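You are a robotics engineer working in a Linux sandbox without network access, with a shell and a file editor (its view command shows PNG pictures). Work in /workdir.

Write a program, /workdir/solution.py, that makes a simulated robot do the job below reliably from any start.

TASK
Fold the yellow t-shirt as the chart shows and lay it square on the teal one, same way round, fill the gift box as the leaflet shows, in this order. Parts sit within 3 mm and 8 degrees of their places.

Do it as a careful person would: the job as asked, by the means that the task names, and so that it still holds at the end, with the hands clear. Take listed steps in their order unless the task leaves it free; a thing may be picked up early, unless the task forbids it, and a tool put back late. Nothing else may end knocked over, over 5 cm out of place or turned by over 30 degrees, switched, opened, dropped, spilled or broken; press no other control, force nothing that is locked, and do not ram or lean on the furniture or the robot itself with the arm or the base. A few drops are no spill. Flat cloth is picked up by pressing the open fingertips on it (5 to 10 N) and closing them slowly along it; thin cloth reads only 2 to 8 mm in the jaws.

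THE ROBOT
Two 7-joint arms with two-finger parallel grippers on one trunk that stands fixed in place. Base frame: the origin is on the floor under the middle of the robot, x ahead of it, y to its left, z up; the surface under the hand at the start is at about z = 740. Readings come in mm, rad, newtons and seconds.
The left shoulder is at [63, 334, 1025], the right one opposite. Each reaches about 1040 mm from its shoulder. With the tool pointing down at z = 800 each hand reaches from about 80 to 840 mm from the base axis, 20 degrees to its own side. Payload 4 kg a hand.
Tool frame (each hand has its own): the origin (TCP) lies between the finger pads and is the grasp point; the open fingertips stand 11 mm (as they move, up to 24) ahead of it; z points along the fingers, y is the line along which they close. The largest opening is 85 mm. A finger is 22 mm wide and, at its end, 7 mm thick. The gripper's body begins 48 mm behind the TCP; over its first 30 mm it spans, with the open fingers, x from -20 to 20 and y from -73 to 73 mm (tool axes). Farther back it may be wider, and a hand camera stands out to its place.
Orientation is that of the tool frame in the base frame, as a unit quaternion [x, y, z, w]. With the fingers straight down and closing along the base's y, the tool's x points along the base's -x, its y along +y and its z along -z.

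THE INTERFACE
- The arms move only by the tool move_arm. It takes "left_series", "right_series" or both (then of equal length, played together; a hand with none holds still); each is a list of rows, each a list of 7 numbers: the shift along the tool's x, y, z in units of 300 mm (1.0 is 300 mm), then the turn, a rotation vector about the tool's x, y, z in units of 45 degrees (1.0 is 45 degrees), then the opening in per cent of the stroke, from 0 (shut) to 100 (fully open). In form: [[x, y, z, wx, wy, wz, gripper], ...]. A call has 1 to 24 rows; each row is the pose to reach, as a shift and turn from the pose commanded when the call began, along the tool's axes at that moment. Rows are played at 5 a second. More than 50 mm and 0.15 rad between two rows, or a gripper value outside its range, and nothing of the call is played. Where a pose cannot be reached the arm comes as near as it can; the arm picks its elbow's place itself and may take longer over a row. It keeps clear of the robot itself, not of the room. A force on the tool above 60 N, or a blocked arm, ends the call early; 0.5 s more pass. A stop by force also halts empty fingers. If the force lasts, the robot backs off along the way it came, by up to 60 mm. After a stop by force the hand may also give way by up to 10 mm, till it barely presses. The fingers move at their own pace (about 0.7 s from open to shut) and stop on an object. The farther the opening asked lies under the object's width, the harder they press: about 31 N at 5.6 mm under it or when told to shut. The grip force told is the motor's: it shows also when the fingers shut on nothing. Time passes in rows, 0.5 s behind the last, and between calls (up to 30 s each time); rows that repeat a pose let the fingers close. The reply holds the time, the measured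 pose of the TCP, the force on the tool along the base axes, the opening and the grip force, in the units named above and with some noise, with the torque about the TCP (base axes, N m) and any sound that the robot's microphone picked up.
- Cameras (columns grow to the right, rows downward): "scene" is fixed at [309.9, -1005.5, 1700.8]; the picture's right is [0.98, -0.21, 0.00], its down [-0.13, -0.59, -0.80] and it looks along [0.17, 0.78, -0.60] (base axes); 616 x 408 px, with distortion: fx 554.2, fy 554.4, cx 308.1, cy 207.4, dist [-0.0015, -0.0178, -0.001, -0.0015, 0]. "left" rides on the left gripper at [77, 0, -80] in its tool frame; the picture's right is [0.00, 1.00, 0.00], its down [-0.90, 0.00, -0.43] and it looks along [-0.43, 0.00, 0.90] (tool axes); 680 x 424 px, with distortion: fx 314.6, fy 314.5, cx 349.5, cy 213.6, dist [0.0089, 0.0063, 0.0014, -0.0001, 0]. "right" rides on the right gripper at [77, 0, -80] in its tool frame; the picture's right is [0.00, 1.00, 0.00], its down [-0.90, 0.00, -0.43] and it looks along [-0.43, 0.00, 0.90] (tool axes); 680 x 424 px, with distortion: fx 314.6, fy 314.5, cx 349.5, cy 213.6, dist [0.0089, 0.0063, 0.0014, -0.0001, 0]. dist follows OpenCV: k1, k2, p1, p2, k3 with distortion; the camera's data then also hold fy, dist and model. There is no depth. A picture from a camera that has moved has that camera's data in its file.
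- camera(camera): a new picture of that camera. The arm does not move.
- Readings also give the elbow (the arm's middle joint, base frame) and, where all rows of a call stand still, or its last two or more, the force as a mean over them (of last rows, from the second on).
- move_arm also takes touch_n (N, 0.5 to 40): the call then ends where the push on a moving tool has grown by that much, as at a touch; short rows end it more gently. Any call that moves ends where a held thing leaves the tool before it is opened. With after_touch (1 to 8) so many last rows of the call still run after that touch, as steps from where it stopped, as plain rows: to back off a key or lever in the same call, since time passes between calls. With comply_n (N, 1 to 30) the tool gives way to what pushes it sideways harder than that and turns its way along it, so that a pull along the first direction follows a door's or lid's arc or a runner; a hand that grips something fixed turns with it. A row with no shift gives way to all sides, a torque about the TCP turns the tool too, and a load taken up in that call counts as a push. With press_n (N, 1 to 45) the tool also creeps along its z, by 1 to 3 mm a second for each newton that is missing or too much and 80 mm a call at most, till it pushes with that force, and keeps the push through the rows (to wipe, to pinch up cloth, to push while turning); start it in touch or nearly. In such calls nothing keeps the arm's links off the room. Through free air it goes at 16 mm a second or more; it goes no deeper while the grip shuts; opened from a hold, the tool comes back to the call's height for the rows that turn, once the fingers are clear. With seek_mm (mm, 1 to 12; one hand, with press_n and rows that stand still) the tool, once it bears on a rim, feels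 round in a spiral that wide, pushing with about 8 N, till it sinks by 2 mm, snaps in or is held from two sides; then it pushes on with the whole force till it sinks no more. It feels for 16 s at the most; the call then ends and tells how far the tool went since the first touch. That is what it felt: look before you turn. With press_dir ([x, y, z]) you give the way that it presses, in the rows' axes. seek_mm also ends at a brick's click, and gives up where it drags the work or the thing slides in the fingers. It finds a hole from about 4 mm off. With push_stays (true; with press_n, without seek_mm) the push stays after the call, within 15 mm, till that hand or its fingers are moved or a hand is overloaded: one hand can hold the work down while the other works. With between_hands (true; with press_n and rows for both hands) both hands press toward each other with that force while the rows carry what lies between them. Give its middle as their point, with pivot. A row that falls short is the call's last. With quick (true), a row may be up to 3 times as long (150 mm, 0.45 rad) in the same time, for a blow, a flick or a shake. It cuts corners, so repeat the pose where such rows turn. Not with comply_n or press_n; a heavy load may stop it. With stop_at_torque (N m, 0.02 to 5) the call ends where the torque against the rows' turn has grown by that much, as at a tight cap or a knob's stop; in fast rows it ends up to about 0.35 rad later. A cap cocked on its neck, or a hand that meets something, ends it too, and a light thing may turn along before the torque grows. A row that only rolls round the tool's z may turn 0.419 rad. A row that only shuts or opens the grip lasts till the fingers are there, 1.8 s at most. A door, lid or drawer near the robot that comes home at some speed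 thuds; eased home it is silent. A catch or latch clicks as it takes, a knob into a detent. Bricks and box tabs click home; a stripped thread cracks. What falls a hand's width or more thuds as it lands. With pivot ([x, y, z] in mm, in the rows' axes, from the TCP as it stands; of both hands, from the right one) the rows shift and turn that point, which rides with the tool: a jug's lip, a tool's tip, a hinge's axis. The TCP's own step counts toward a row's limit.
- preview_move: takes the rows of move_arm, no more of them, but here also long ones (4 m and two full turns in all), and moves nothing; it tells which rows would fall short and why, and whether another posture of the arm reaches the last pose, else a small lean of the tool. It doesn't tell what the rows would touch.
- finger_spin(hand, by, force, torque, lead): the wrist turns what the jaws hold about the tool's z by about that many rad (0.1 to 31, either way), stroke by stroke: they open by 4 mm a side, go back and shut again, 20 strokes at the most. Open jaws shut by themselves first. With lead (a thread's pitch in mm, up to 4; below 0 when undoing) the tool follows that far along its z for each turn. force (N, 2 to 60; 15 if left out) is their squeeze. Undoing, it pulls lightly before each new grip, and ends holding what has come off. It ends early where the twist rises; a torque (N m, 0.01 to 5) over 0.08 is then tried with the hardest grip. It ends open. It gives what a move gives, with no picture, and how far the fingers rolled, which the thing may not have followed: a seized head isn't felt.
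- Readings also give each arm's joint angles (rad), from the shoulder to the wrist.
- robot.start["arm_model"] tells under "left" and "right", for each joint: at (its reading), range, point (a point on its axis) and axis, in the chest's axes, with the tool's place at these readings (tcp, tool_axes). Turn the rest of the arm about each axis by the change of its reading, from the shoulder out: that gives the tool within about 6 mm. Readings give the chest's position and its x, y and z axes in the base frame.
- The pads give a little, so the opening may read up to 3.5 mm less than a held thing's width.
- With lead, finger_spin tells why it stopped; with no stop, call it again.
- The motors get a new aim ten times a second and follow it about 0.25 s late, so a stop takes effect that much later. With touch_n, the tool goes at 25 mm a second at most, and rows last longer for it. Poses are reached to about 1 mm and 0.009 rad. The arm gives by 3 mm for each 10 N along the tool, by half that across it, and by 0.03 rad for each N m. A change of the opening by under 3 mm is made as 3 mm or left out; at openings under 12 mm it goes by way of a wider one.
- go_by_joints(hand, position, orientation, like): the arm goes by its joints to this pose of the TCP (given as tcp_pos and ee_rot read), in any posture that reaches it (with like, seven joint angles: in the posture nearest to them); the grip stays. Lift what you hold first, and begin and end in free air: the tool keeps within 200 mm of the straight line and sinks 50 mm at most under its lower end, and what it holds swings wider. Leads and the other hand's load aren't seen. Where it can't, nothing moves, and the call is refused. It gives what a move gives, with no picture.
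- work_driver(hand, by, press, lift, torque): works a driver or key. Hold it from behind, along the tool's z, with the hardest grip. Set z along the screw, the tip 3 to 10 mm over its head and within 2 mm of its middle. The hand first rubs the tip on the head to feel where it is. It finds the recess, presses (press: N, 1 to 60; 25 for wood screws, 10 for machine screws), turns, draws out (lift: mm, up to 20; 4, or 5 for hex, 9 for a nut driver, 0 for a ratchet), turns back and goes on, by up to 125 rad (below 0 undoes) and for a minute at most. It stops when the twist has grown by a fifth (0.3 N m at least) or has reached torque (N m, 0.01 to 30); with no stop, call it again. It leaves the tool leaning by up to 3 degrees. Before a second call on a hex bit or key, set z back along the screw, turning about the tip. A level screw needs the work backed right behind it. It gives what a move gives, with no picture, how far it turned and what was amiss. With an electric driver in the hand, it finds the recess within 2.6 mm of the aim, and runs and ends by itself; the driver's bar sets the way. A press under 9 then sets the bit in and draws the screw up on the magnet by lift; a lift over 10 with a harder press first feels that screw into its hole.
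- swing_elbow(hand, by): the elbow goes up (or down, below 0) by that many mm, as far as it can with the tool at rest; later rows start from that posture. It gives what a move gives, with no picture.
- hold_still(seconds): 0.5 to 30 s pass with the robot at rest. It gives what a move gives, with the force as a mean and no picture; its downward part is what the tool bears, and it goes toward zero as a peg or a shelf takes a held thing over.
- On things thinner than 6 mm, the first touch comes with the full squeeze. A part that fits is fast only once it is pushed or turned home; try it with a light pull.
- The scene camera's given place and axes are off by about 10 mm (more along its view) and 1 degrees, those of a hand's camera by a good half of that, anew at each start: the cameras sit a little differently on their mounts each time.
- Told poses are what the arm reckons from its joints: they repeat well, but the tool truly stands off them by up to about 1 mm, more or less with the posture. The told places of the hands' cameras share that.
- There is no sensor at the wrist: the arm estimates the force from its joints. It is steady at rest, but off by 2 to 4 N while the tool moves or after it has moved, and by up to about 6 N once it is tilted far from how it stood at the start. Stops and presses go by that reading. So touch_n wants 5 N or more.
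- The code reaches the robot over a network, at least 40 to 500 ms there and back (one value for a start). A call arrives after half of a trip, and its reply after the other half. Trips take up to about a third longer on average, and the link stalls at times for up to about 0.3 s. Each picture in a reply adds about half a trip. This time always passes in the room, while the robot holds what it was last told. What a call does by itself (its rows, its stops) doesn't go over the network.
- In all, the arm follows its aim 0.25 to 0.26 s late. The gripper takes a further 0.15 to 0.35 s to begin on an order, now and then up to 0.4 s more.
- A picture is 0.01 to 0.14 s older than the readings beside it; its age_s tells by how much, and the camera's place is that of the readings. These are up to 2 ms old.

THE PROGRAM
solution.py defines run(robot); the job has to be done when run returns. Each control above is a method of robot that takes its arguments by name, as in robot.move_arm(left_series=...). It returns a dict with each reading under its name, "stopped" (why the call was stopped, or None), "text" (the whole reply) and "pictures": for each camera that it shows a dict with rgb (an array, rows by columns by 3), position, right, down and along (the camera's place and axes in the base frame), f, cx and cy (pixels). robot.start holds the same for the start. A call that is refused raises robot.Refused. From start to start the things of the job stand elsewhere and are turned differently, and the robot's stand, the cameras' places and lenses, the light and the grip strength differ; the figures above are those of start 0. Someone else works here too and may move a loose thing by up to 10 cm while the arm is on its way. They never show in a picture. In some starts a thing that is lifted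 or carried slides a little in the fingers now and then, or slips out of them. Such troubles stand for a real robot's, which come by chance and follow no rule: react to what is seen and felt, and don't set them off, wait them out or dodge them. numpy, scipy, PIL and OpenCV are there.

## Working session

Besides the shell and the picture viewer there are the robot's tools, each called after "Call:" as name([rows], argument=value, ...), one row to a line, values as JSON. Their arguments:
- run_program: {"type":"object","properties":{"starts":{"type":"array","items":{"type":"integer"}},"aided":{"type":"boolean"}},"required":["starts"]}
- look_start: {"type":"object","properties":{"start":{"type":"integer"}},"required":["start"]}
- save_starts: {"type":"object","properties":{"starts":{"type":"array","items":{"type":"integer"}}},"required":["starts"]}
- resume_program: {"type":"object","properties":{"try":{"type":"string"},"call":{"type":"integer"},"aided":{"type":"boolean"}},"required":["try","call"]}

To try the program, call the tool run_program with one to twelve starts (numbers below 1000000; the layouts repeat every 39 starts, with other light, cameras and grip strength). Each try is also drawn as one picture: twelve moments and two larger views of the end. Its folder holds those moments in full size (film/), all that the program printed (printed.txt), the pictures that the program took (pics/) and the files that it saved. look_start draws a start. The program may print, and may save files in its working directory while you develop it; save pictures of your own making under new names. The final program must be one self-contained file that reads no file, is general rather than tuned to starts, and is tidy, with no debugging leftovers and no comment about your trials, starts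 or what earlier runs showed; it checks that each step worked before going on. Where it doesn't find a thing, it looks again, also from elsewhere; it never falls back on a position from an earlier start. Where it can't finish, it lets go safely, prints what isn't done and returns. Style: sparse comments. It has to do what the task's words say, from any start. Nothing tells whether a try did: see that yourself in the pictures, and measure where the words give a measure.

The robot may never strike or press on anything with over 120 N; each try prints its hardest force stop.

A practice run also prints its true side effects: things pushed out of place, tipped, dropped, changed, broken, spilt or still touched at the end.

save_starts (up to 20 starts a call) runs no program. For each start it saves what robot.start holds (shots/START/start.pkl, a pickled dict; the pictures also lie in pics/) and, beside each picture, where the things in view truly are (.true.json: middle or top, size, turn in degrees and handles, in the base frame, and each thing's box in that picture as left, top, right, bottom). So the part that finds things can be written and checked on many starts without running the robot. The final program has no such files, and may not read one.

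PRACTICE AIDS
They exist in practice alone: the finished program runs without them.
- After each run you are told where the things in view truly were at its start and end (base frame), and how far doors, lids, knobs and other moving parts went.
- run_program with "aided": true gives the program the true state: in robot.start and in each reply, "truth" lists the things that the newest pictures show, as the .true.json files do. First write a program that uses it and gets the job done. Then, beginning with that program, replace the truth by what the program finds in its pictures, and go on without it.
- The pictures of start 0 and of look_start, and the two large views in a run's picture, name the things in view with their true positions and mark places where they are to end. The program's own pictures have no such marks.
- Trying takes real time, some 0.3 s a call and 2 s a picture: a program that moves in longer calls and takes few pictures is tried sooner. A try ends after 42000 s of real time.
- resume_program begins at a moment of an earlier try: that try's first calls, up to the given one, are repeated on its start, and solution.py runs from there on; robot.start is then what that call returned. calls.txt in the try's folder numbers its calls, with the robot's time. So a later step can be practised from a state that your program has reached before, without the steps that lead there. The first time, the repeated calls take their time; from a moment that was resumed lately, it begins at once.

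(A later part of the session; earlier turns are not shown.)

```bash
cd /workdir && cat fin/1_geometry.py fin/2_vision.py fin/4_arms.py fin/6_shirt.py
```

```text
"""Folds the yellow t-shirt onto the teal one, then fills the gift box. Lengths are in mm, angles in degrees."""
import itertools
import math
from collections import namedtuple

import cv2
import numpy as np
from scipy.ndimage import map_coordinates, uniform_filter1d
from scipy.optimize import least_squares, minimize
from scipy.spatial import cKDTree
from scipy.spatial.transform import Rotation as Rot

HANDS = ("left", "right")
SIDE = {"left": 1, "right": -1}
TABLE = 740.0
UPPER_ARM, FOREARM, WRIST = 421.0, 314.0, 310.0
CAMERA_AT = np.array([76.5, 0, -80.6])
CAMERA_AXES = np.array([[0, 1, 0], [-0.9026, 0, -0.4305], [-0.4305, 0, 0.9026]])
UP = np.array([0, 0, 1.0])
Pose = namedtuple("Pose", "p rot")


class Fault(Exception):
    """A step did not go as planned."""


# Geometry

def vec(*values):
    return np.array(values, float)


def at(xy, z):
    return vec(xy[0], xy[1], z)


def unit(v):
    return np.asarray(v, float) / np.linalg.norm(v)


def bearing(v):
    return math.degrees(math.atan2(v[1], v[0]))


def heading(angle):
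    return vec(math.cos(math.radians(angle)), math.sin(math.radians(angle)), 0)


def wrap(angle, period=360):
    return (angle + period / 2) % period - period / 2


def turned(angle):
    return Rot.from_euler("z", angle, degrees=True)


class Frame:
    """A frame on the table: s runs along the bearing yaw, t to its left."""

    def __init__(self, origin, yaw):
        self.origin, self.yaw = at(origin, 0), yaw
        self.along, self.left = heading(yaw), heading(yaw + 90)

    def point(self, s, t, z):
        return self.origin + np.multiply.outer(s, self.along) + np.multiply.outer(t, self.left) + np.multiply.outer(z, UP)

    def local(self, points):
        return (points - self.origin) @ np.array([self.along, self.left]).T


def shoulder(hand):
    return vec(60, 330 * SIDE[hand], 1025)


def outward(hand, p):
    return bearing(p - shoulder(hand))


def down(yaw, lean=0.0, toward=None):
    """Fingers down with the camera on the side yaw, leant so that the tips swing toward a bearing (yaw if none)."""
    axis = heading((yaw if toward is None else toward) - 90)
    return Rot.from_rotvec(math.radians(lean) * axis) * Rot.from_euler("zx", [-yaw, 180], degrees=True)


def posture(hand, p, rot):
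    """Yaw, counted without passing the end of the wrist's travel, and the rotation vector of the lean."""
    z = rot.apply(UP)
    swing = vec(z[1], -z[0], 0) * math.acos(np.clip(-z[2], -1, 1)) / max(math.hypot(z[0], z[1]), 1e-9)
    out = outward(hand, p)
    return out + wrap(bearing((Rot.from_rotvec(-swing) * rot).apply([1, 0, 0])) - out), swing


def between(hand, start, end, n):
    """n poses on the straight way from one pose to another."""
    (yaw0, swing0), (yaw1, swing1) = posture(hand, *start[:2]), posture(hand, *end[:2])
    return [(start[0] + (end[0] - start[0]) * f, Rot.from_rotvec(swing0 + (swing1 - swing0) * f) * down(yaw0 + (yaw1 - yaw0) * f))
            for f in np.arange(1, n + 1) / n]


def gaze(eye, target, yaw=0.0):
    """Pose that puts the hand's camera at eye and the target in the part of its picture that the fingers leave free."""
    along = unit(target - eye)
    right = unit(np.cross(along, heading(yaw) + 0.3 * UP))
    rot = Rot.from_matrix(np.array([right, np.cross(along, right), along]).T @ CAMERA_AXES) * Rot.from_euler("y", -10, degrees=True)
    return eye - rot.apply(CAMERA_AT), rot


def tips(p, rot):
    """Pose that brings the lowest edge of the shut fingertips to p."""
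    x, y = np.clip(rot.as_matrix()[2, :2] / 0.15, -1, 1)
    return p - rot.apply([-11 * x, -7 * y, 24]), rot


def reaches(hand, p, rot):
    return 255 < np.linalg.norm(p - rot.apply(WRIST * UP) - shoulder(hand)) < 712


def planar_joints(hand, p, lean):
    """Shoulder, elbow and wrist angles (rad) with the elbow up and the tool leant away from the shoulder."""
    d, lean = p - shoulder(hand), math.radians(lean)
    u, v = math.hypot(d[0], d[1]) - WRIST * math.sin(lean), d[2] + WRIST * math.cos(lean)
    elbow = math.acos(np.clip((u * u + v * v - UPPER_ARM ** 2 - FOREARM ** 2) / (2 * UPPER_ARM * FOREARM), -1, 1))
    upper = math.atan2(u, v) - math.atan2(FOREARM * math.sin(elbow), UPPER_ARM + FOREARM * math.cos(elbow))
    return upper, elbow, math.pi - lean - upper - elbow


def easy(hand, p, yaw):
    """The most upright orientation in which the hand reaches p with ease."""
    for lean in sorted(range(-40, 110, 2), key=abs):
        _, elbow, wrist = planar_joints(hand, p, lean)
        if 0.5 < elbow < 2.35 and abs(wrist) < 1.85:
            return down(yaw, lean, outward(hand, p))
    raise Fault("a place is out of reach")


def eased(hand, p, rot):
    return p, rot if reaches(hand, p, rot) else easy(hand, p, posture(hand, p, rot)[0])


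def links(hand, p, rot):
    """Points along the arm with its elbow up, and the arm's radius at each."""
    top, wrist = shoulder(hand), p - rot.apply(WRIST * UP)
    d, u = min(np.linalg.norm(wrist - top), UPPER_ARM + FOREARM), unit(wrist - top)
    ahead = (d * d + UPPER_ARM ** 2 - FOREARM ** 2) / (2 * d)
    elbow = top + u * ahead + unit(UP - u * u[2]) * math.sqrt(max(UPPER_ARM ** 2 - ahead ** 2, 0))
    arm = [np.linspace(top, elbow, 9), np.linspace(elbow, wrist, 7), np.linspace(wrist, p - rot.apply(110 * UP), 5)]
    gripper = p + rot.apply([(0, 40, -60), (0, -40, -60), (75, 25, -85), (75, -25, -85), (0, 0, 0)])
    return np.vstack(arm + [gripper]), np.repeat([55, 45, 25], [16, 5, 5])


def gap(left, right):
    """Clearance between the arms in these two poses."""
    (a, radius_a), (b, radius_b) = links("left", *left[:2]), links("right", *right[:2])
    return (np.linalg.norm(a[:, None] - b, axis=2) - radius_a[:, None] - radius_b).min()


# Pictures

YELLOW, TEAL, RED = (-76, 13), (183, 15), (-12, 16)  # hue and its tolerance
TABLE_TINT = vec(-0.13, -0.13)


def ramp(x, zero, one):
    return np.clip((x - zero) / (one - zero), 0, 1).astype(np.float32)


def blobs(mask, least):
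    """Masks of the connected patches of at least this many pixels, the largest first."""
    _, labels, stats, _ = cv2.connectedComponentsWithStats(mask.astype(np.uint8))
    areas = stats[1:, cv2.CC_STAT_AREA]
    return [labels == k + 1 for k in np.argsort(-areas) if areas[k] >= least]


def morph(mask, operation, size):
    return cv2.morphologyEx(mask.astype(np.uint8), operation, cv2.getStructuringElement(cv2.MORPH_ELLIPSE, (size, size)))


class View:
    """A picture with its camera. mount corrects the camera's told place, cast its colours."""

    def __init__(self, picture, mount=np.zeros(6), cast=np.zeros(2)):
        self.rgb = np.ascontiguousarray(picture["rgb"])
        self.told_eye = np.array(picture["position"], float)
        self.told_axes = np.array([picture["right"], picture["down"], picture["along"]], float)
        self.correct(mount)
        self.K = np.array([[picture["f"], 0, picture["cx"]], [0, picture.get("fy", picture["f"]), picture["cy"]], [0, 0, 1.0]])
        self.dist = np.array(picture.get("dist", np.zeros(5)), float)
        self.grey = cv2.cvtColor(self.rgb, cv2.COLOR_RGB2GRAY).astype(np.float32)
        light = np.log(cv2.GaussianBlur(self.rgb.astype(np.float32), (0, 0), 0.8) + 4)
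        self.tint = (light[..., ::2] - light[..., 1:2] - cast).astype(np.float32)

    def correct(self, mount):
        self.eye = self.told_eye + mount[3:] @ self.told_axes
        self.axes = Rot.from_rotvec(mount[:3]).as_matrix().T @ self.told_axes
        return self

    def project(self, points):
        c = (np.asarray(points, float) - self.eye) @ self.axes.T
        z = np.where(c[..., 2] > 1, c[..., 2], np.nan)
        x, y = c[..., 0] / z, c[..., 1] / z
        r2 = np.where(x * x + y * y < 3.5, x * x + y * y, np.nan)
        k1, k2, p1, p2, k3 = self.dist
        gain = 1 + r2 * (k1 + r2 * (k2 + r2 * k3))
        u = x * gain + 2 * p1 * x * y + p2 * (r2 + 2 * x * x)
        v = y * gain + p1 * (r2 + 2 * y * y) + 2 * p2 * x * y
        return np.nan_to_num(np.stack([u, v], -1) * self.K.diagonal()[:2] + self.K[:2, 2], nan=-1e4)

    def rays(self, pixels):
        flat = cv2.undistortPoints(np.asarray(pixels, float).reshape(-1, 1, 2), self.K, self.dist).reshape(-1, 2)
        return np.c_[flat, np.ones(len(flat))] @ self.axes

    def on_plane(self, pixels, z):
        d = self.rays(pixels)
        return self.eye + d * ((z - self.eye[2]) / d[:, 2])[:, None]

    def sample(self, image, points):
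        """The image's values at a grid of points in space; 0 outside the picture."""
        uv = self.project(points).astype(np.float32)
        return cv2.remap(image, uv[..., 0], uv[..., 1], cv2.INTER_LINEAR)

    def colour(self, hue, tolerance):
        """How well each pixel matches a strong colour, from 0 to 1."""
        strength, angle = cv2.cartToPolar(self.tint[..., 0].copy(), self.tint[..., 1].copy(), angleInDegrees=True)
        return ramp(strength, 0.3, 0.5) * ramp(np.abs(wrap(angle - hue)), tolerance + 3, tolerance - 3)

    def neutral(self):
        tint = cv2.GaussianBlur(self.tint, (0, 0), 0.8)
        return ramp(tint.sum(2), -0.19, -0.09) * ramp(np.linalg.norm(tint, axis=2), 0.26, 0.18)

    def table(self):
        return ramp(np.linalg.norm(cv2.GaussianBlur(self.tint, (0, 0), 1.2) - TABLE_TINT, axis=2), 0.14, 0.08)

    def clear(self):
        """1 where the open fingers leave the view free."""
        mask = np.ones(self.grey.shape, np.float32)
        for k in (1, -1):
            shape = vec((100, 35), (175, 35), (360, 190), (360, 230), (125, 230), (100, 100)) * (k, 1) + self.K[:2, 2]
            cv2.fillPoly(mask, [shape.astype(np.int32)], 0)
        return mask


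def colour_cast(view):
    """The camera's colour cast, from a picture that mostly shows the table."""
    tints = view.tint[20:280:2, 120:560:2].reshape(-1, 2)
    middle = vec(-0.15, -0.16)
    for reach in (0.15, 0.08, 0.05):
        middle = np.median(tints[np.argsort(np.linalg.norm(tints - middle, axis=1))[:int(reach * 4 * len(tints))]], 0)
    return middle - TABLE_TINT


def edge_near(image, spots, across, reach):
    """Where the image rises most steeply along each direction within reach of its spot, and by how much a pixel."""
    steps = np.arange(-reach - 0.5, reach + 0.51, 0.1)
    where = spots[:, None] + across[:, None] * steps[:, None]
    profile = map_coordinates(image, [where[..., 1], where[..., 0]], order=3, mode="nearest")
    rise = profile[:, 10:] - profile[:, :-10]
    return spots + across * steps[5:-5][rise.argmax(1)][:, None], rise.max(1)


def edge_normals(spots, along, bright):
    across = (along - spots)[:, ::-1] * (1, -1)
    return across * (np.sign(np.sum(across * (bright - spots), 1)) / (np.linalg.norm(across, axis=1) + 1e-9))[:, None]


def mount_error(pictures):
    """How a hand's camera sits off its told mount, from the edges of the open finger pads in its pictures."""
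    view, grey = View(pictures[0]), np.mean([View(picture).grey for picture in pictures], 0)
    view.told_eye, view.told_axes = CAMERA_AT, CAMERA_AXES
    edges = (((6, 42.5, 11), (-5, 42.5, 11), (0, 0, 1), 10), ((-11.1, 42.5, 4), (-11.1, 42.5, -20), (-1, 0, 0), 14),
             ((11, 48.9, -4), (11, 48.9, -24), (0, -1, 0), 12), ((11, 44.8, -26.5), (11, 48, -26.5), (0, 0, 1), 6))
    spots, along, bright = np.array([np.array([p, p + unit(np.subtract(b, a)), p + n]) * (1, k, 1) for k in (1, -1)
                                     for a, b, n, count in edges for p in np.linspace(a, b, count)]).transpose(1, 0, 2)

    def seen(mount, points=spots):
        return view.correct(mount).project(points)

    mount = np.zeros(6)
    across = edge_normals(seen(mount), seen(mount, along), seen(mount, bright))
    gy, gx = np.gradient(cv2.GaussianBlur(np.log(grey + 20), (0, 0), 2))
    steps = np.arange(-12, 12.1, 0.75)
    shifts = np.array(list(itertools.product(steps, steps, 2 * steps)))
    c = (spots - CAMERA_AT) @ CAMERA_AXES.T - shifts[:, None]
    u, v = (np.rint(c[..., i] / c[..., 2] * view.K[i, i] + view.K[i, 2]).astype(int).clip(0, grey.shape[1 - i] - 1) for i in (0, 1))
    mount[3:] = shifts[np.minimum(gx[v, u] * across[:, 0] + gy[v, u] * across[:, 1], 0.1).sum(1).argmax()]
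    sharp, spread = cv2.GaussianBlur(grey, (0, 0), 0.8), vec(0.007, 0.007, 0.007, 4, 4, 8)
    for reach in (4, 2.5, 2):
        hits, rise = edge_near(sharp, seen(mount), across, reach)
        mount = least_squares(lambda m: np.r_[np.sum((seen(m) - hits) * across, 1) * (rise > 2), 0.15 * m / spread],
                              mount, loss="cauchy", f_scale=0.3, x_scale=spread).x
    return mount


# The arms

class Arms:
    """Moves the hands in the base frame. A goal is a position, an orientation and an opening; None keeps each."""

    def __init__(self, robot):
        self.robot, self.state = robot, robot.start
        self.pose = {hand: self.measured(hand) for hand in HANDS}
        self.opening = dict.fromkeys(HANDS, 100)
        self.optics = dict.fromkeys(HANDS, ())

    def measured(self, hand):
        return Pose(np.array(self.state[hand + "_tcp_pos"], float), Rot.from_quat(self.state[hand + "_ee_rot"]))

    def width(self, hand):
        return float(self.state[hand + "_gripper_width"])

    def picture(self, hand):
        return self.robot.camera(camera=hand)["pictures"][hand]

    def look(self, hand):
        return View(self.picture(hand), *self.optics[hand])

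    def series(self, paths):
        def row(start, p, rot, opening):
            back = start.rot.inv()
            return np.r_[back.apply(p - start.p) / 300, (back * rot).as_rotvec() / (math.pi / 4), opening].tolist()

        return {hand + "_series": [row(self.pose[hand], *goal) for goal in path] for hand, path in paths.items()}

    def possible(self, paths):
        return "every row is in reach" in self.robot.preview_move(**self.series(paths))["text"]

    def play(self, paths, **options):
        """Plays a list of goals for each hand. True if a touch that was asked for ended them."""
        for first in range(0, len(next(iter(paths.values()))), 24):
            piece = {hand: path[first:first + 24] for hand, path in paths.items()}
            self.state = self.robot.move_arm(**self.series(piece), **options)
            trouble = self.state["stopped"] or ("out of reach" in self.state["text"] and "a pose was out of reach")
            for hand, path in piece.items():
                self.pose[hand] = self.measured(hand) if trouble or "press_n" in options else Pose(*path[-1][:2])
                self.opening[hand] = path[-1][2]
            if trouble and not options:
                raise Fault(trouble)
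            if trouble:
                return True
        return False

    def go(self, goals, step=45, wait=0, **options):
        ends, n = {}, 1
        for hand, goal in goals.items():
            now = (*self.pose[hand], self.opening[hand])
            ends[hand] = [old if new is None else new for old, new in itertools.zip_longest(now, goal)]
            way = Rot.concatenate([now[1]] + [rot for _, rot in between(hand, now, ends[hand], 8)])
            turn = 8 * (way[:-1].inv() * way[1:]).magnitude().max()
            n = max(n, math.ceil(np.linalg.norm(ends[hand][0] - now[0]) / step), math.ceil(turn / 0.14))
        return self.play({hand: [(*pose, end[2]) for pose in between(hand, self.pose[hand], end, n)] + [end] * wait
                          for hand, end in ends.items()}, **options)

    def move(self, hand, p=None, rot=None, opening=None, **options):
        return self.go({hand: (p, rot, opening)}, **options)

    def shift(self, hands, by, opening=None, **options):
        return self.go({hand: (self.pose[hand].p + by, None, opening) for hand in hands}, **options)

    def grip(self, hands, opening):
        self.play({hand: [(*self.pose[hand], opening)] for hand in hands})

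    def rise(self, z):
        """Brings the hands that are lower straight up to z."""
        goals = {hand: eased(hand, at(p, z), rot) for hand, (p, rot) in self.pose.items() if p[2] < z - 1}
        if goals:
            self.go(goals)

    def home(self, hand, p, rot):
        """Goes to the pose by the joints, into the posture with the elbow up."""
        upper, elbow, wrist = planar_joints(hand, p, math.degrees(np.linalg.norm(posture(hand, p, rot)[1])))
        like = [-SIDE[hand] * math.radians(outward(hand, p)), upper, 0, elbow, 0, wrist, 0]
        try:
            self.state = self.robot.go_by_joints(hand=hand, position=p.tolist(), orientation=rot.as_quat().tolist(), like=like)
        except self.robot.Refused:
            self.move(hand, p, rot)
        self.pose[hand] = self.measured(hand) if self.state["stopped"] else Pose(p, rot)

    def travel(self, goals):
        """Goes through free air, and sets right an arm whose elbow has wandered."""
        try:
            self.go(goals, wait=1)
            astray = [hand for hand in goals if abs(self.state[hand + "_joint angles"][2]) > 0.55]
        except Fault:
            astray = goals
        for hand in astray:
            self.home(hand, *goals[hand][:2])

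    def unload(self):
        """Sets down whatever the hands still hold, right under them, and brings them up."""
        for hand in HANDS:
            if self.width(hand) > 0.3 and self.state[hand + "_grasp_force"] > 3:
                p, rot = self.pose[hand]
                self.move(hand, at(p, TABLE + 45), easy(hand, at(p, TABLE + 45), posture(hand, p, rot)[0]), step=5, touch_n=7)
                self.grip([hand], min(self.width(hand) / 0.85 + 25, 100))
        self.rise(TABLE + 175)


# Seeing the shirt. In its own frame s runs from the collar to the hem, with the origin half way.

HALF_LENGTH, HALF_WIDTH, CUFF = 220, 155, 56


class Outline(Frame):
    """The yellow shirt's silhouette in a frame on the table."""
    SPAN = 400

    def __init__(self, view, origin, yaw, z=TABLE + 4):
        super().__init__(origin, yaw)
        self.view = view
        self.grid = self.point(*np.mgrid[-self.SPAN:self.SPAN, -self.SPAN:self.SPAN], z)
        self.yellow = view.sample(view.colour(*YELLOW), self.grid) > 0.7
        contours = cv2.findContours(morph(self.yellow, cv2.MORPH_OPEN, 5), cv2.RETR_EXTERNAL, cv2.CHAIN_APPROX_NONE)[0]
        contour = max(contours, key=cv2.contourArea, default=None)
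        if contour is None or cv2.contourArea(contour) < 12000:
            raise Fault("the yellow shirt was not found")
        self.mask = cv2.drawContours(np.zeros(self.yellow.shape, np.uint8), [contour], -1, 1, -1)
        self.edge = contour[:, 0, ::-1].astype(float) - self.SPAN
        self.middle = self.point(*(np.argwhere(self.mask).mean(0) - self.SPAN), TABLE)

    def covers(self, points):
        s, t = np.moveaxis(np.rint(points).astype(int).clip(-self.SPAN, self.SPAN - 1) + self.SPAN, -1, 0)
        return self.mask[s, t]

    def border(self, axis, sign, low, high):
        """The outermost points along one axis, for each millimetre of the other one from low to high."""
        edge = self.edge[(self.edge[:, 1 - axis] >= low) & (self.edge[:, 1 - axis] <= high)]
        if not len(edge):
            raise Fault("the shirt does not lie as expected")
        places = np.unique(edge[:, 1 - axis])
        return places, np.array([sign * (sign * edge[edge[:, 1 - axis] == place, axis]).max() for place in places])

    def side(self, sign, s, half=12):
        return float(np.median(self.border(1, sign, s - half, s + half)[1]))

    def end(self, sign, t=0, half=50):
        return float(np.median(self.border(0, sign, t - half, t + half)[1]))

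    def print_area(self):
        """How much of the dark print shows, in square millimetres."""
        return int(morph(morph(self.mask, cv2.MORPH_ERODE, 9) & ~self.yellow, cv2.MORPH_OPEN, 5).sum())

    def cuffs(self):
        """Places on the outline, their inward bearings and how unlike the square end of a sleeve each is."""
        a, d = np.mgrid[-38:39:2, -10:15:2]
        inside, beside = (np.abs(a) < CUFF / 2 - 3) & (d > 1), (np.abs(a) > CUFF / 2 + 3) & (d > 1)
        corners = inside & (np.abs(a) > CUFF / 2 - 10) & (d < 9)
        edge, found = uniform_filter1d(self.edge, 13, 0, mode="wrap"), []
        for p, chord in list(zip(edge, np.roll(edge, -14, 0) - np.roll(edge, 14, 0)))[::2]:
            inward = bearing(chord) + 90
            cloth = self.covers(p + a[..., None] * heading(inward - 90)[:2] + d[..., None] * heading(inward)[:2])
            misfit = 2 - cloth[inside].mean() - cloth[corners].mean() + cloth[beside].mean() + cloth[d < -1].mean()
            found.append((misfit, self.point(*p, TABLE), self.yaw + inward))
        return sorted(found, key=lambda cuff: cuff[0])

    def body(self):
        """The outline in the shirt's own frame if its hem lies spread out, else None."""
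        corners = cv2.approxPolyDP(cv2.convexHull(self.edge.astype(np.float32)), 9, True)[:, 0]
        a, d = np.mgrid[-200:201:5, 15:130:5]
        for p, q in zip(corners, np.roll(corners, -1, 0)):
            inward = bearing(q - p) + 90
            cloth = self.covers((p + q) / 2 + a[..., None] * heading(inward - 90)[:2] + d[..., None] * heading(inward)[:2])
            if (230 < np.linalg.norm(q - p) < 2 * HALF_WIDTH + 30 and cloth[np.abs(a) < 105].mean() > 0.95
                    and cloth[np.abs(a) > HALF_WIDTH + 20].mean() < 0.1):
                origin = self.point(*((p + q) / 2 + HALF_LENGTH * heading(inward)[:2]), 0)
                return Outline(self.view, origin, self.yaw + inward + 180).squared().squared()
        return None

    def squared(self):
        hem = self.end(1, half=80)
        axis = np.mean([np.polyfit(*self.border(1, k, hem - 220, hem - 40), 1) for k in (1, -1)], 0)
        origin = self.point(hem - HALF_LENGTH, np.polyval(axis, hem - HALF_LENGTH), 0)
        return Outline(self.view, origin, wrap(self.yaw + math.degrees(math.atan(axis[0]))))
```

```bash
cd /workdir && cat fin/5_bench.py; cat src/d24.py; cat mk.sh
```

```text
# The table

GRID = np.stack(np.meshgrid(np.arange(150, 950, 5.0), np.arange(-800, 850, 5.0), TABLE, indexing="ij"), -1)[:, :, 0]
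LOOKOUTS = ((560, 0), (520, -130), (560, 150), (460, 0))
NEAR, TRAVEL = TABLE + 140, TABLE + 175


def park(hand):
    return vec(380, 540 * SIDE[hand], 1040), down(20 * SIDE[hand])


def radius(hand, p):
    return np.linalg.norm((p - shoulder(hand))[..., :2], axis=-1)


class Bench:
    """What has been seen of the table: its edges, the box, the loose parts and the room between them."""

    def __init__(self, arms):
        self.arms, self.box, self.parts, self.middle = arms, None, {}, 0.0
        pictures = {hand: [arms.robot.start["pictures"][hand]] for hand in HANDS}
        for x, go in ((500, arms.home), (560, arms.move)):
            for hand, goal in self.lookouts(x, 0).items():
                go(hand, *goal[:2])
                pictures[hand].append(arms.picture(hand))
        for hand, taken in pictures.items():
            arms.optics[hand] = mount_error(taken), colour_cast(View(taken[-1]))
        self.survey([])

    def lookouts(self, x, aside):
        return {hand: (*gaze(vec(x, k * max(k * y, 70), 1380), vec(640, y, TABLE)), 100)
                for hand, k in SIDE.items() for y in [self.middle + aside + 165 * k]}

    def support(self, p):
        """The height on which a loose part would rest at p, or None where none can be."""
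        s, t = self.box.local(p)
        if abs(s) < BOX_SIZE[0] / 2 and abs(t) < BOX_SIZE[1] / 2:
            return FOAM if t < -50 else TEAL_TOP + 18
        return TABLE if p[0] > self.front and s < 200 and t > -520 and p[1] < self.end else None

    def survey(self, wanted, first=0):
        """Looks from above, and again from elsewhere till the box and the wanted parts are found."""
        self.arms.rise(TRAVEL)
        self.parts, box = {}, None
        for x, aside in np.roll(LOOKOUTS, -first, 0):
            self.arms.travel(self.lookouts(x, aside))
            views = [self.arms.look(hand) for hand in HANDS]
            if not box:
                box = next(filter(None, map(find_box, views[::-1])), None)
                if not box:
                    continue
                self.box = box
                self.map(views)
            for part in wanted:
                pose, quality = max((find_part(view, part, self.support) for view in views), key=lambda found: found[1])
                if quality > 0.42:
                    self.parts.setdefault(part.name, pose)
            if len(self.parts) == len(wanted):
                break
        if not box:
            raise Fault("the box was not found")
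        self.middle = box.origin[1] + 50

    def map(self, views):
        bare = np.max([view.sample(view.table() * view.clear(), GRID) for view in views], 0) > 0.5
        bare = blobs(morph(bare, cv2.MORPH_OPEN, 5), 0)[0]
        self.front = np.percentile(GRID[bare.argmax(0)[bare.any(0)], 0, 0], 15)
        self.end = np.percentile(GRID[0, -1 - bare[:, ::-1].argmax(1)[bare.any(1)], 1], 70)
        self.room = 5 * cv2.distanceTransform(np.pad(bare, 1).astype(np.uint8), cv2.DIST_L2, 5)[1:-1, 1:-1]
        self.line = float(np.clip(250, self.box.origin[1] + BOX_SIZE[1] / 2 + 205, self.end - 250))

    def clearance(self, points, part):
        """How far the points are from the box's front and from the parts other than this one."""
        things = [self.box.point(-BOX_SIZE[0] / 2, np.linspace(-0.5, 0.5, 35) * BOX_SIZE[1], 0)]
        things += [pose.p + pose.rot.apply(np.vstack(other.solids) * scale) for other in PARTS for scale in (1, 0.5)
                   for name, pose in self.parts.items() if name == other.name != part.name]
        return cKDTree(np.vstack(things)[:, :2]).query(points[..., :2])[0]

    def free_spot(self, hand, part, needed, limit=np.inf):
        """A place with this much room, right of the limit if may be, that this hand and the right one reach."""
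        room = np.minimum(self.room + max(needed - 110, 0), self.clearance(GRID, part))
        cost = 6 * np.maximum(needed - room, 0) + 2 * np.maximum(GRID[..., 1] - limit, 0) + 0.1 * np.abs(radius("right", GRID) - 450)
        cost += 1e4 * ((np.abs(radius(hand, GRID) - 480) > 200) | (np.abs(radius("right", GRID) - 480) > 200) | (np.minimum(room, self.room) < 40))
        if cost.min() >= 1e4:
            raise Fault("there is no free place for the " + part.name)
        return GRID.reshape(-1, 3)[cost.argmin()]


# Handling the parts

def grip_height(part, lean):
    """The TCP's height over the foot of a part that it holds. The fingertips come forward as the jaws close."""
    ahead = 24 - 13 * (part.size[1] / 85) ** 2.7
    return part.hold + ahead * math.cos(math.radians(lean)) + 11 * math.sin(math.radians(lean))


def least_lean(hand, p, yaw):
    return next((lean for lean in range(0, 40, 3) if all(reaches(hand, at(p, z), down(yaw, lean)) for z in (TABLE + 45, NEAR))), 0)


def grip_yaw(bench, hand, part, pose):
    out = outward(hand, pose.p)
    if not (standing(pose) and part.round):
        return out + wrap(bearing(pose.rot.apply(vec(1, 0, 0) if standing(pose) else UP)) - out, 180)

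    def freedom(yaw):
        fingers = pose.p + np.outer([-35, -15, 15, 35] + np.repeat([-0.5, 0.5], 2) * part.size[1], heading(yaw + 90))
        return min(bench.clearance(fingers, part).min(), 35) - 0.02 * abs(yaw - out)

    return max(out + np.arange(-90, 91, 15), key=freedom)


def hover(arms, hand, p, rot, z, opening=None):
    """Goes over p at the height z, or as high as the arm reaches there."""
    z = next((h for h in np.arange(z, TABLE + 105, -5) if reaches(hand, at(p, h), rot)), z)
    arms.move(hand, at(p, z), rot, opening, wait=1)


def lower(arms, hand, p, step, force=7):
    """True if the hand met something on its way to p."""
    return arms.move(hand, p, step=step, touch_n=force)


def inspect(bench, hand, part, lean=0):
    """Looks at the part from straight above. Returns its pose and the lean in which the hand reaches it."""
    arms, pose = bench.arms, bench.parts[part.name]
    for _ in range(4):
        yaw, expected = grip_yaw(bench, hand, part, pose), pose.p
        lean = max(lean, least_lean(hand, expected, yaw))
        hover(arms, hand, expected, down(yaw, lean), NEAR + (bench.support(expected) or TABLE) - TABLE, 100)
        pose, quality = find_part(arms.look(hand), part, lambda p: bench.support(p) if np.linalg.norm(p - expected) < 170 else None)
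        if quality < 0.5:
            break
        bench.parts[part.name] = pose
        if np.linalg.norm(pose.p - expected) < 12:
            return pose, lean
    raise Fault("the %s is not where it was seen" % part.name)


def holding(arms, hand, width):
    return -4 < arms.width(hand) - width < 3 and arms.state[hand + "_grasp_force"] > 3


def grasp(arms, hand, p, rot, part, width):
    """Comes down to p with the jaws round the part, shuts them and lifts. False if the part is not in them."""
    arms.move(hand, p + UP * (part.size[2] - part.hold + 22), rot, (width + 24) / 0.85)
    if not lower(arms, hand, p, 5):
        arms.grip([hand], (width - part.squeeze) / 0.85)
    held = holding(arms, hand, width)
    if not held:
        arms.grip([hand], (width + 24) / 0.85)
    hover(arms, hand, arms.pose[hand].p, rot, TRAVEL)
    return held


def let_go(arms, hand, part, by):
    arms.grip([hand], (arms.width(hand) + by) / 0.85)
    p, rot = arms.pose[hand]
    arms.move(hand, p - rot.apply(UP) * (part.size[2] - part.hold + 12), step=15)
    hover(arms, hand, arms.pose[hand].p, rot, NEAR)


def put(arms, hand, part, p, rot):
    """Carries the part over p, lowers the TCP to p and lets go."""
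    hover(arms, hand, p, rot, TRAVEL)
    arms.move(hand, p + 22 * UP, step=30)
    lower(arms, hand, p + 0.3 * UP, 3)
    let_go(arms, hand, part, 18)


def stand_up(bench, hand, part):
    """Lays a fallen part in a free place, crosswise to the arm, and tips it upright there."""
    arms, pose = bench.arms, bench.parts[part.name]
    foot = bearing(-pose.rot.apply(UP))
    width = part.size[0] if part.round else np.abs(pose.rot.inv().apply(heading(foot + 90))) @ part.size
    height = max(abs(pose.rot.apply(part.size)[2]) / 2 + 12, 27)
    yaw, spot = grip_yaw(bench, hand, part, pose), bench.free_spot(hand, part, 170)
    if not grasp(arms, hand, at(pose.p, bench.support(pose.p) + height), down(yaw), part, width):
        return
    across = outward(hand, spot) - 90 * SIDE[hand]
    put(arms, hand, part, at(spot, TABLE + height), down(outward(hand, spot) + wrap(across + yaw - foot - outward(hand, spot))))
    bench.parts[part.name] = Pose(at(spot, pose.p[2]), turned(across - foot) * pose.rot)
    pose = inspect(bench, hand, part)[0]
    if standing(pose):
        return
    foot = across + wrap(bearing(pose.rot.apply(UP)) - across, 180)
    above = min(part.hold + 20, part.size[2] + 2)
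    p = at(pose.p + heading(foot) * (part.size[2] / 2 - above), max(pose.p[2] + 10, TABLE + 25))
    hover(arms, hand, p, down(foot, 55), NEAR)
    if grasp(arms, hand, p, down(foot, 55), part, width):
        put(arms, hand, part, at(pose.p, TABLE + above), down(foot, -35))
        bench.parts[part.name] = Pose(at(pose.p, TABLE + part.size[2] / 2), turned(foot))


def take(bench, hand, part, lean=0):
    """Grips the part upright and lifts it. Returns the lean of the grip."""
    bench.arms.travel({other: park(other) for other in HANDS if other != hand})
    for _ in range(4):
        pose, lean = inspect(bench, hand, part, lean)
        if not standing(pose):
            stand_up(bench, hand, part)
            continue
        p = pose.p + UP * (grip_height(part, lean) - part.size[2] / 2)
        if grasp(bench.arms, hand, p, down(grip_yaw(bench, hand, part, pose), lean), part, part.size[1]):
            return lean
    raise Fault("the %s could not be gripped" % part.name)


def set_aside(bench, hand, part, lean):
    spot = bench.free_spot(hand, part, 55 + max(part.size[:2]) / 2, bench.line - 330)
    put(bench.arms, hand, part, spot + grip_height(part, lean) * UP, down((outward(hand, spot) + outward("right", spot)) / 2, lean))


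def clear_table(bench):
    """Moves the loose parts out of the room that the shirt needs."""
    faults = 0
    for _ in range(14):
        bench.survey(PARTS, faults)
        edges = {part.name: bench.parts[part.name].p[1] + max(part.size[:2]) / 2 for part in PARTS if part.name in bench.parts}
        part = max(PARTS, key=lambda part: edges.get(part.name, -np.inf))
        if edges.get(part.name, -np.inf) < bench.line - 285:
            return
        hand = "right" if radius("right", bench.parts[part.name].p) < 680 else "left"
        try:
            set_aside(bench, hand, part, take(bench, hand, part))
        except Fault as fault:
            faults += 1
            print("While clearing the table:", fault)
            bench.arms.unload()
    raise Fault("the table could not be cleared")


def sight_box(bench, part, empty, lean):
    """Measures the box from beside the pocket and from over it, with the part in the right hand."""
    arms, seen = bench.arms, False
    for aside, z in (((-50, -70), TRAVEL), ((0, 0), RIM + 40 + grip_height(part, lean))):
        p = bench.box.point(*np.add(part.pocket, aside), 0)
        hover(arms, "right", p, down(bench.box.yaw + part.yaw, lean), TRAVEL)
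        hover(arms, "right", p, down(bench.box.yaw + part.yaw, lean), z)
        box, agreeing = fit_box(arms.look("right"), bench.box, empty)
        if agreeing > 55:
            bench.box, seen = box, True
    return seen


def seat(bench, part, lean):
    """Lets the part down into its pocket, feeling for it if need be. True if it is in."""
    arms, hand = bench.arms, "right"
    home = bench.box.point(*part.pocket, FLOOR + 0.5 + grip_height(part, lean))
    arms.move(hand, home + 34 * UP, down(bench.box.yaw + part.yaw, lean), step=15, wait=1)
    for force in (7, 11, 11):
        if not lower(arms, hand, home, 2.5, force) or arms.pose[hand].p[2] < home[2] + 6:
            break
    if not holding(arms, hand, part.size[1]):
        arms.grip([hand], (part.size[1] + 8) / 0.85)
        lower(arms, hand, home, 2.5)
        arms.grip([hand], (part.size[1] - part.squeeze) / 0.85)
    elif arms.pose[hand].p[2] > home[2] + 10:
        p, rot = arms.pose[hand]
        arms.play({hand: [(p, rot, arms.opening[hand])] * 3}, press_n=8, seek_mm=6, press_dir=rot.inv().apply(-UP).tolist())
    return arms.pose[hand].p[2] < home[2] + 11 and holding(arms, hand, part.size[1])


def insert(bench, part, empty):
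    arms, hand = bench.arms, "right"
    if part.name not in bench.parts:
        raise Fault("the %s was not found" % part.name)
    if radius(hand, bench.parts[part.name].p) > 700:
        set_aside(bench, "left", part, take(bench, "left", part))
        return False
    lean = take(bench, hand, part, least_lean(hand, bench.box.point(*part.pocket, 0), bench.box.yaw + part.yaw))
    if not (sight_box(bench, part, empty, lean) and seat(bench, part, lean)):
        hover(arms, hand, *arms.pose[hand], TRAVEL)
        if holding(arms, hand, part.size[1]):
            set_aside(bench, hand, part, lean)
        raise Fault("the %s did not go into its pocket" % part.name)
    let_go(arms, hand, part, 8)
    return part.colour is None or seated(arms.look(hand), bench.box, part)


def fill_box(bench, remaining):
    """Puts the parts in their pockets in the leaflet's order, and takes them off the list as they go in."""
    for part in list(remaining):
        for attempt in range(6):
            try:
                bench.survey(remaining, attempt)
                if insert(bench, part, remaining):
                    remaining.remove(part)
                    break
            except Fault as fault:
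                print("While filling the box:", fault)
                bench.arms.unload()
        else:
            return


def corners():
    t = TRUTH['yellow t-shirt']
    return np.array(t['own_corners'] + [t['neck']]), t['top_z'], t['lies_open']
traced('crease', lambda r, *a: (r,))
traced('lowest_tip', lambda r, *a: (r, *corners()))
traced('choose', lambda r, *a: [(h, round(p.cost), np.round(posture(h, p.grip.p, p.grip.rot)[0]), round(math.degrees(np.linalg.norm(posture(h, p.grip.p, p.grip.rot)[1])))) for h, p in r.items()])
def profile(o):
    log('   sides', [[round(o.side(k, s)) for k in (1, -1)] for s in (-170, -100, -30, 100, 180) if s < o.end(1)], 'ends', o.edge[:, 0].min(), o.end(1), *corners())

def run(robot):
    arms = Arms(Spy(robot))
    bench = Bench(arms)
    pickle.dump(arms.optics, open('optics.pkl', 'wb'))
    clear_table(bench)
    log('front', bench.front, 'end', bench.end, 'line', bench.line, 'box', bench.box.origin)
    place = vec(bench.front + 310, bench.line, TABLE)
    o = overlook(bench, place)
    o = overlook(bench, o.middle, 1080)
    misfit, p, inward = o.cuffs()[0]
    log('cuff', misfit, p, inward)
    hang_by_cuff(arms, p, inward)
    tip = lowest_tip(arms)
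    if np.linalg.norm(tip - corners()[0][2]) > 50:
        log('TIP OVERRIDDEN'); tip = corners()[0][2] + vec(0, 0, 20)
    lay_by_cuffs(bench, tip)
    body = overlook(bench, place).body(); log('laid', *corners())
    lay_by_hem(bench, body)
    body = overlook(bench, place).body(); log('FLAT', body.origin, body.yaw, body.print_area(), int(body.mask.sum())); profile(body)
    for k in (1, -1):
        fold_side(bench, body, k)
        body = overlook(bench, body.origin, 1370, body.yaw, TABLE + 8); profile(body)
    fold_hem(bench, body)
    o = overlook(bench, body.point(-110, 0, 0), 1150, body.yaw)
    packet = Outline(o.view, body.origin, body.yaw, TABLE + 14); profile(packet)
    teal = Frame(bench.box.point(-3, 55, 0), bench.box.yaw)
    two = bench.box.origin[0] > 700
    if not two: arms.travel({'left': park('left')})
    turn_over(bench, packet, teal, HANDS if two else ('right',))
    c = teal.origin
    arms.go({'left': gaze(vec(c[0] - 130, c[1] + 330, 1000), at(c, 770), -90) + (100,), 'right': gaze(vec(c[0] - 40, c[1], 1130), at(c, 770)) + (100,)})
    arms.look('left'); arms.look('right'); log('END', teal.origin, TRUTH['yellow t-shirt'])
#!/bin/bash
cd /workdir; cat $(ls fin/[0-8]*.py) src/devlog.py "$@" > solution.py; python3 -c "import solution"; python3 -m pyflakes solution.py 2>/dev/null
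```

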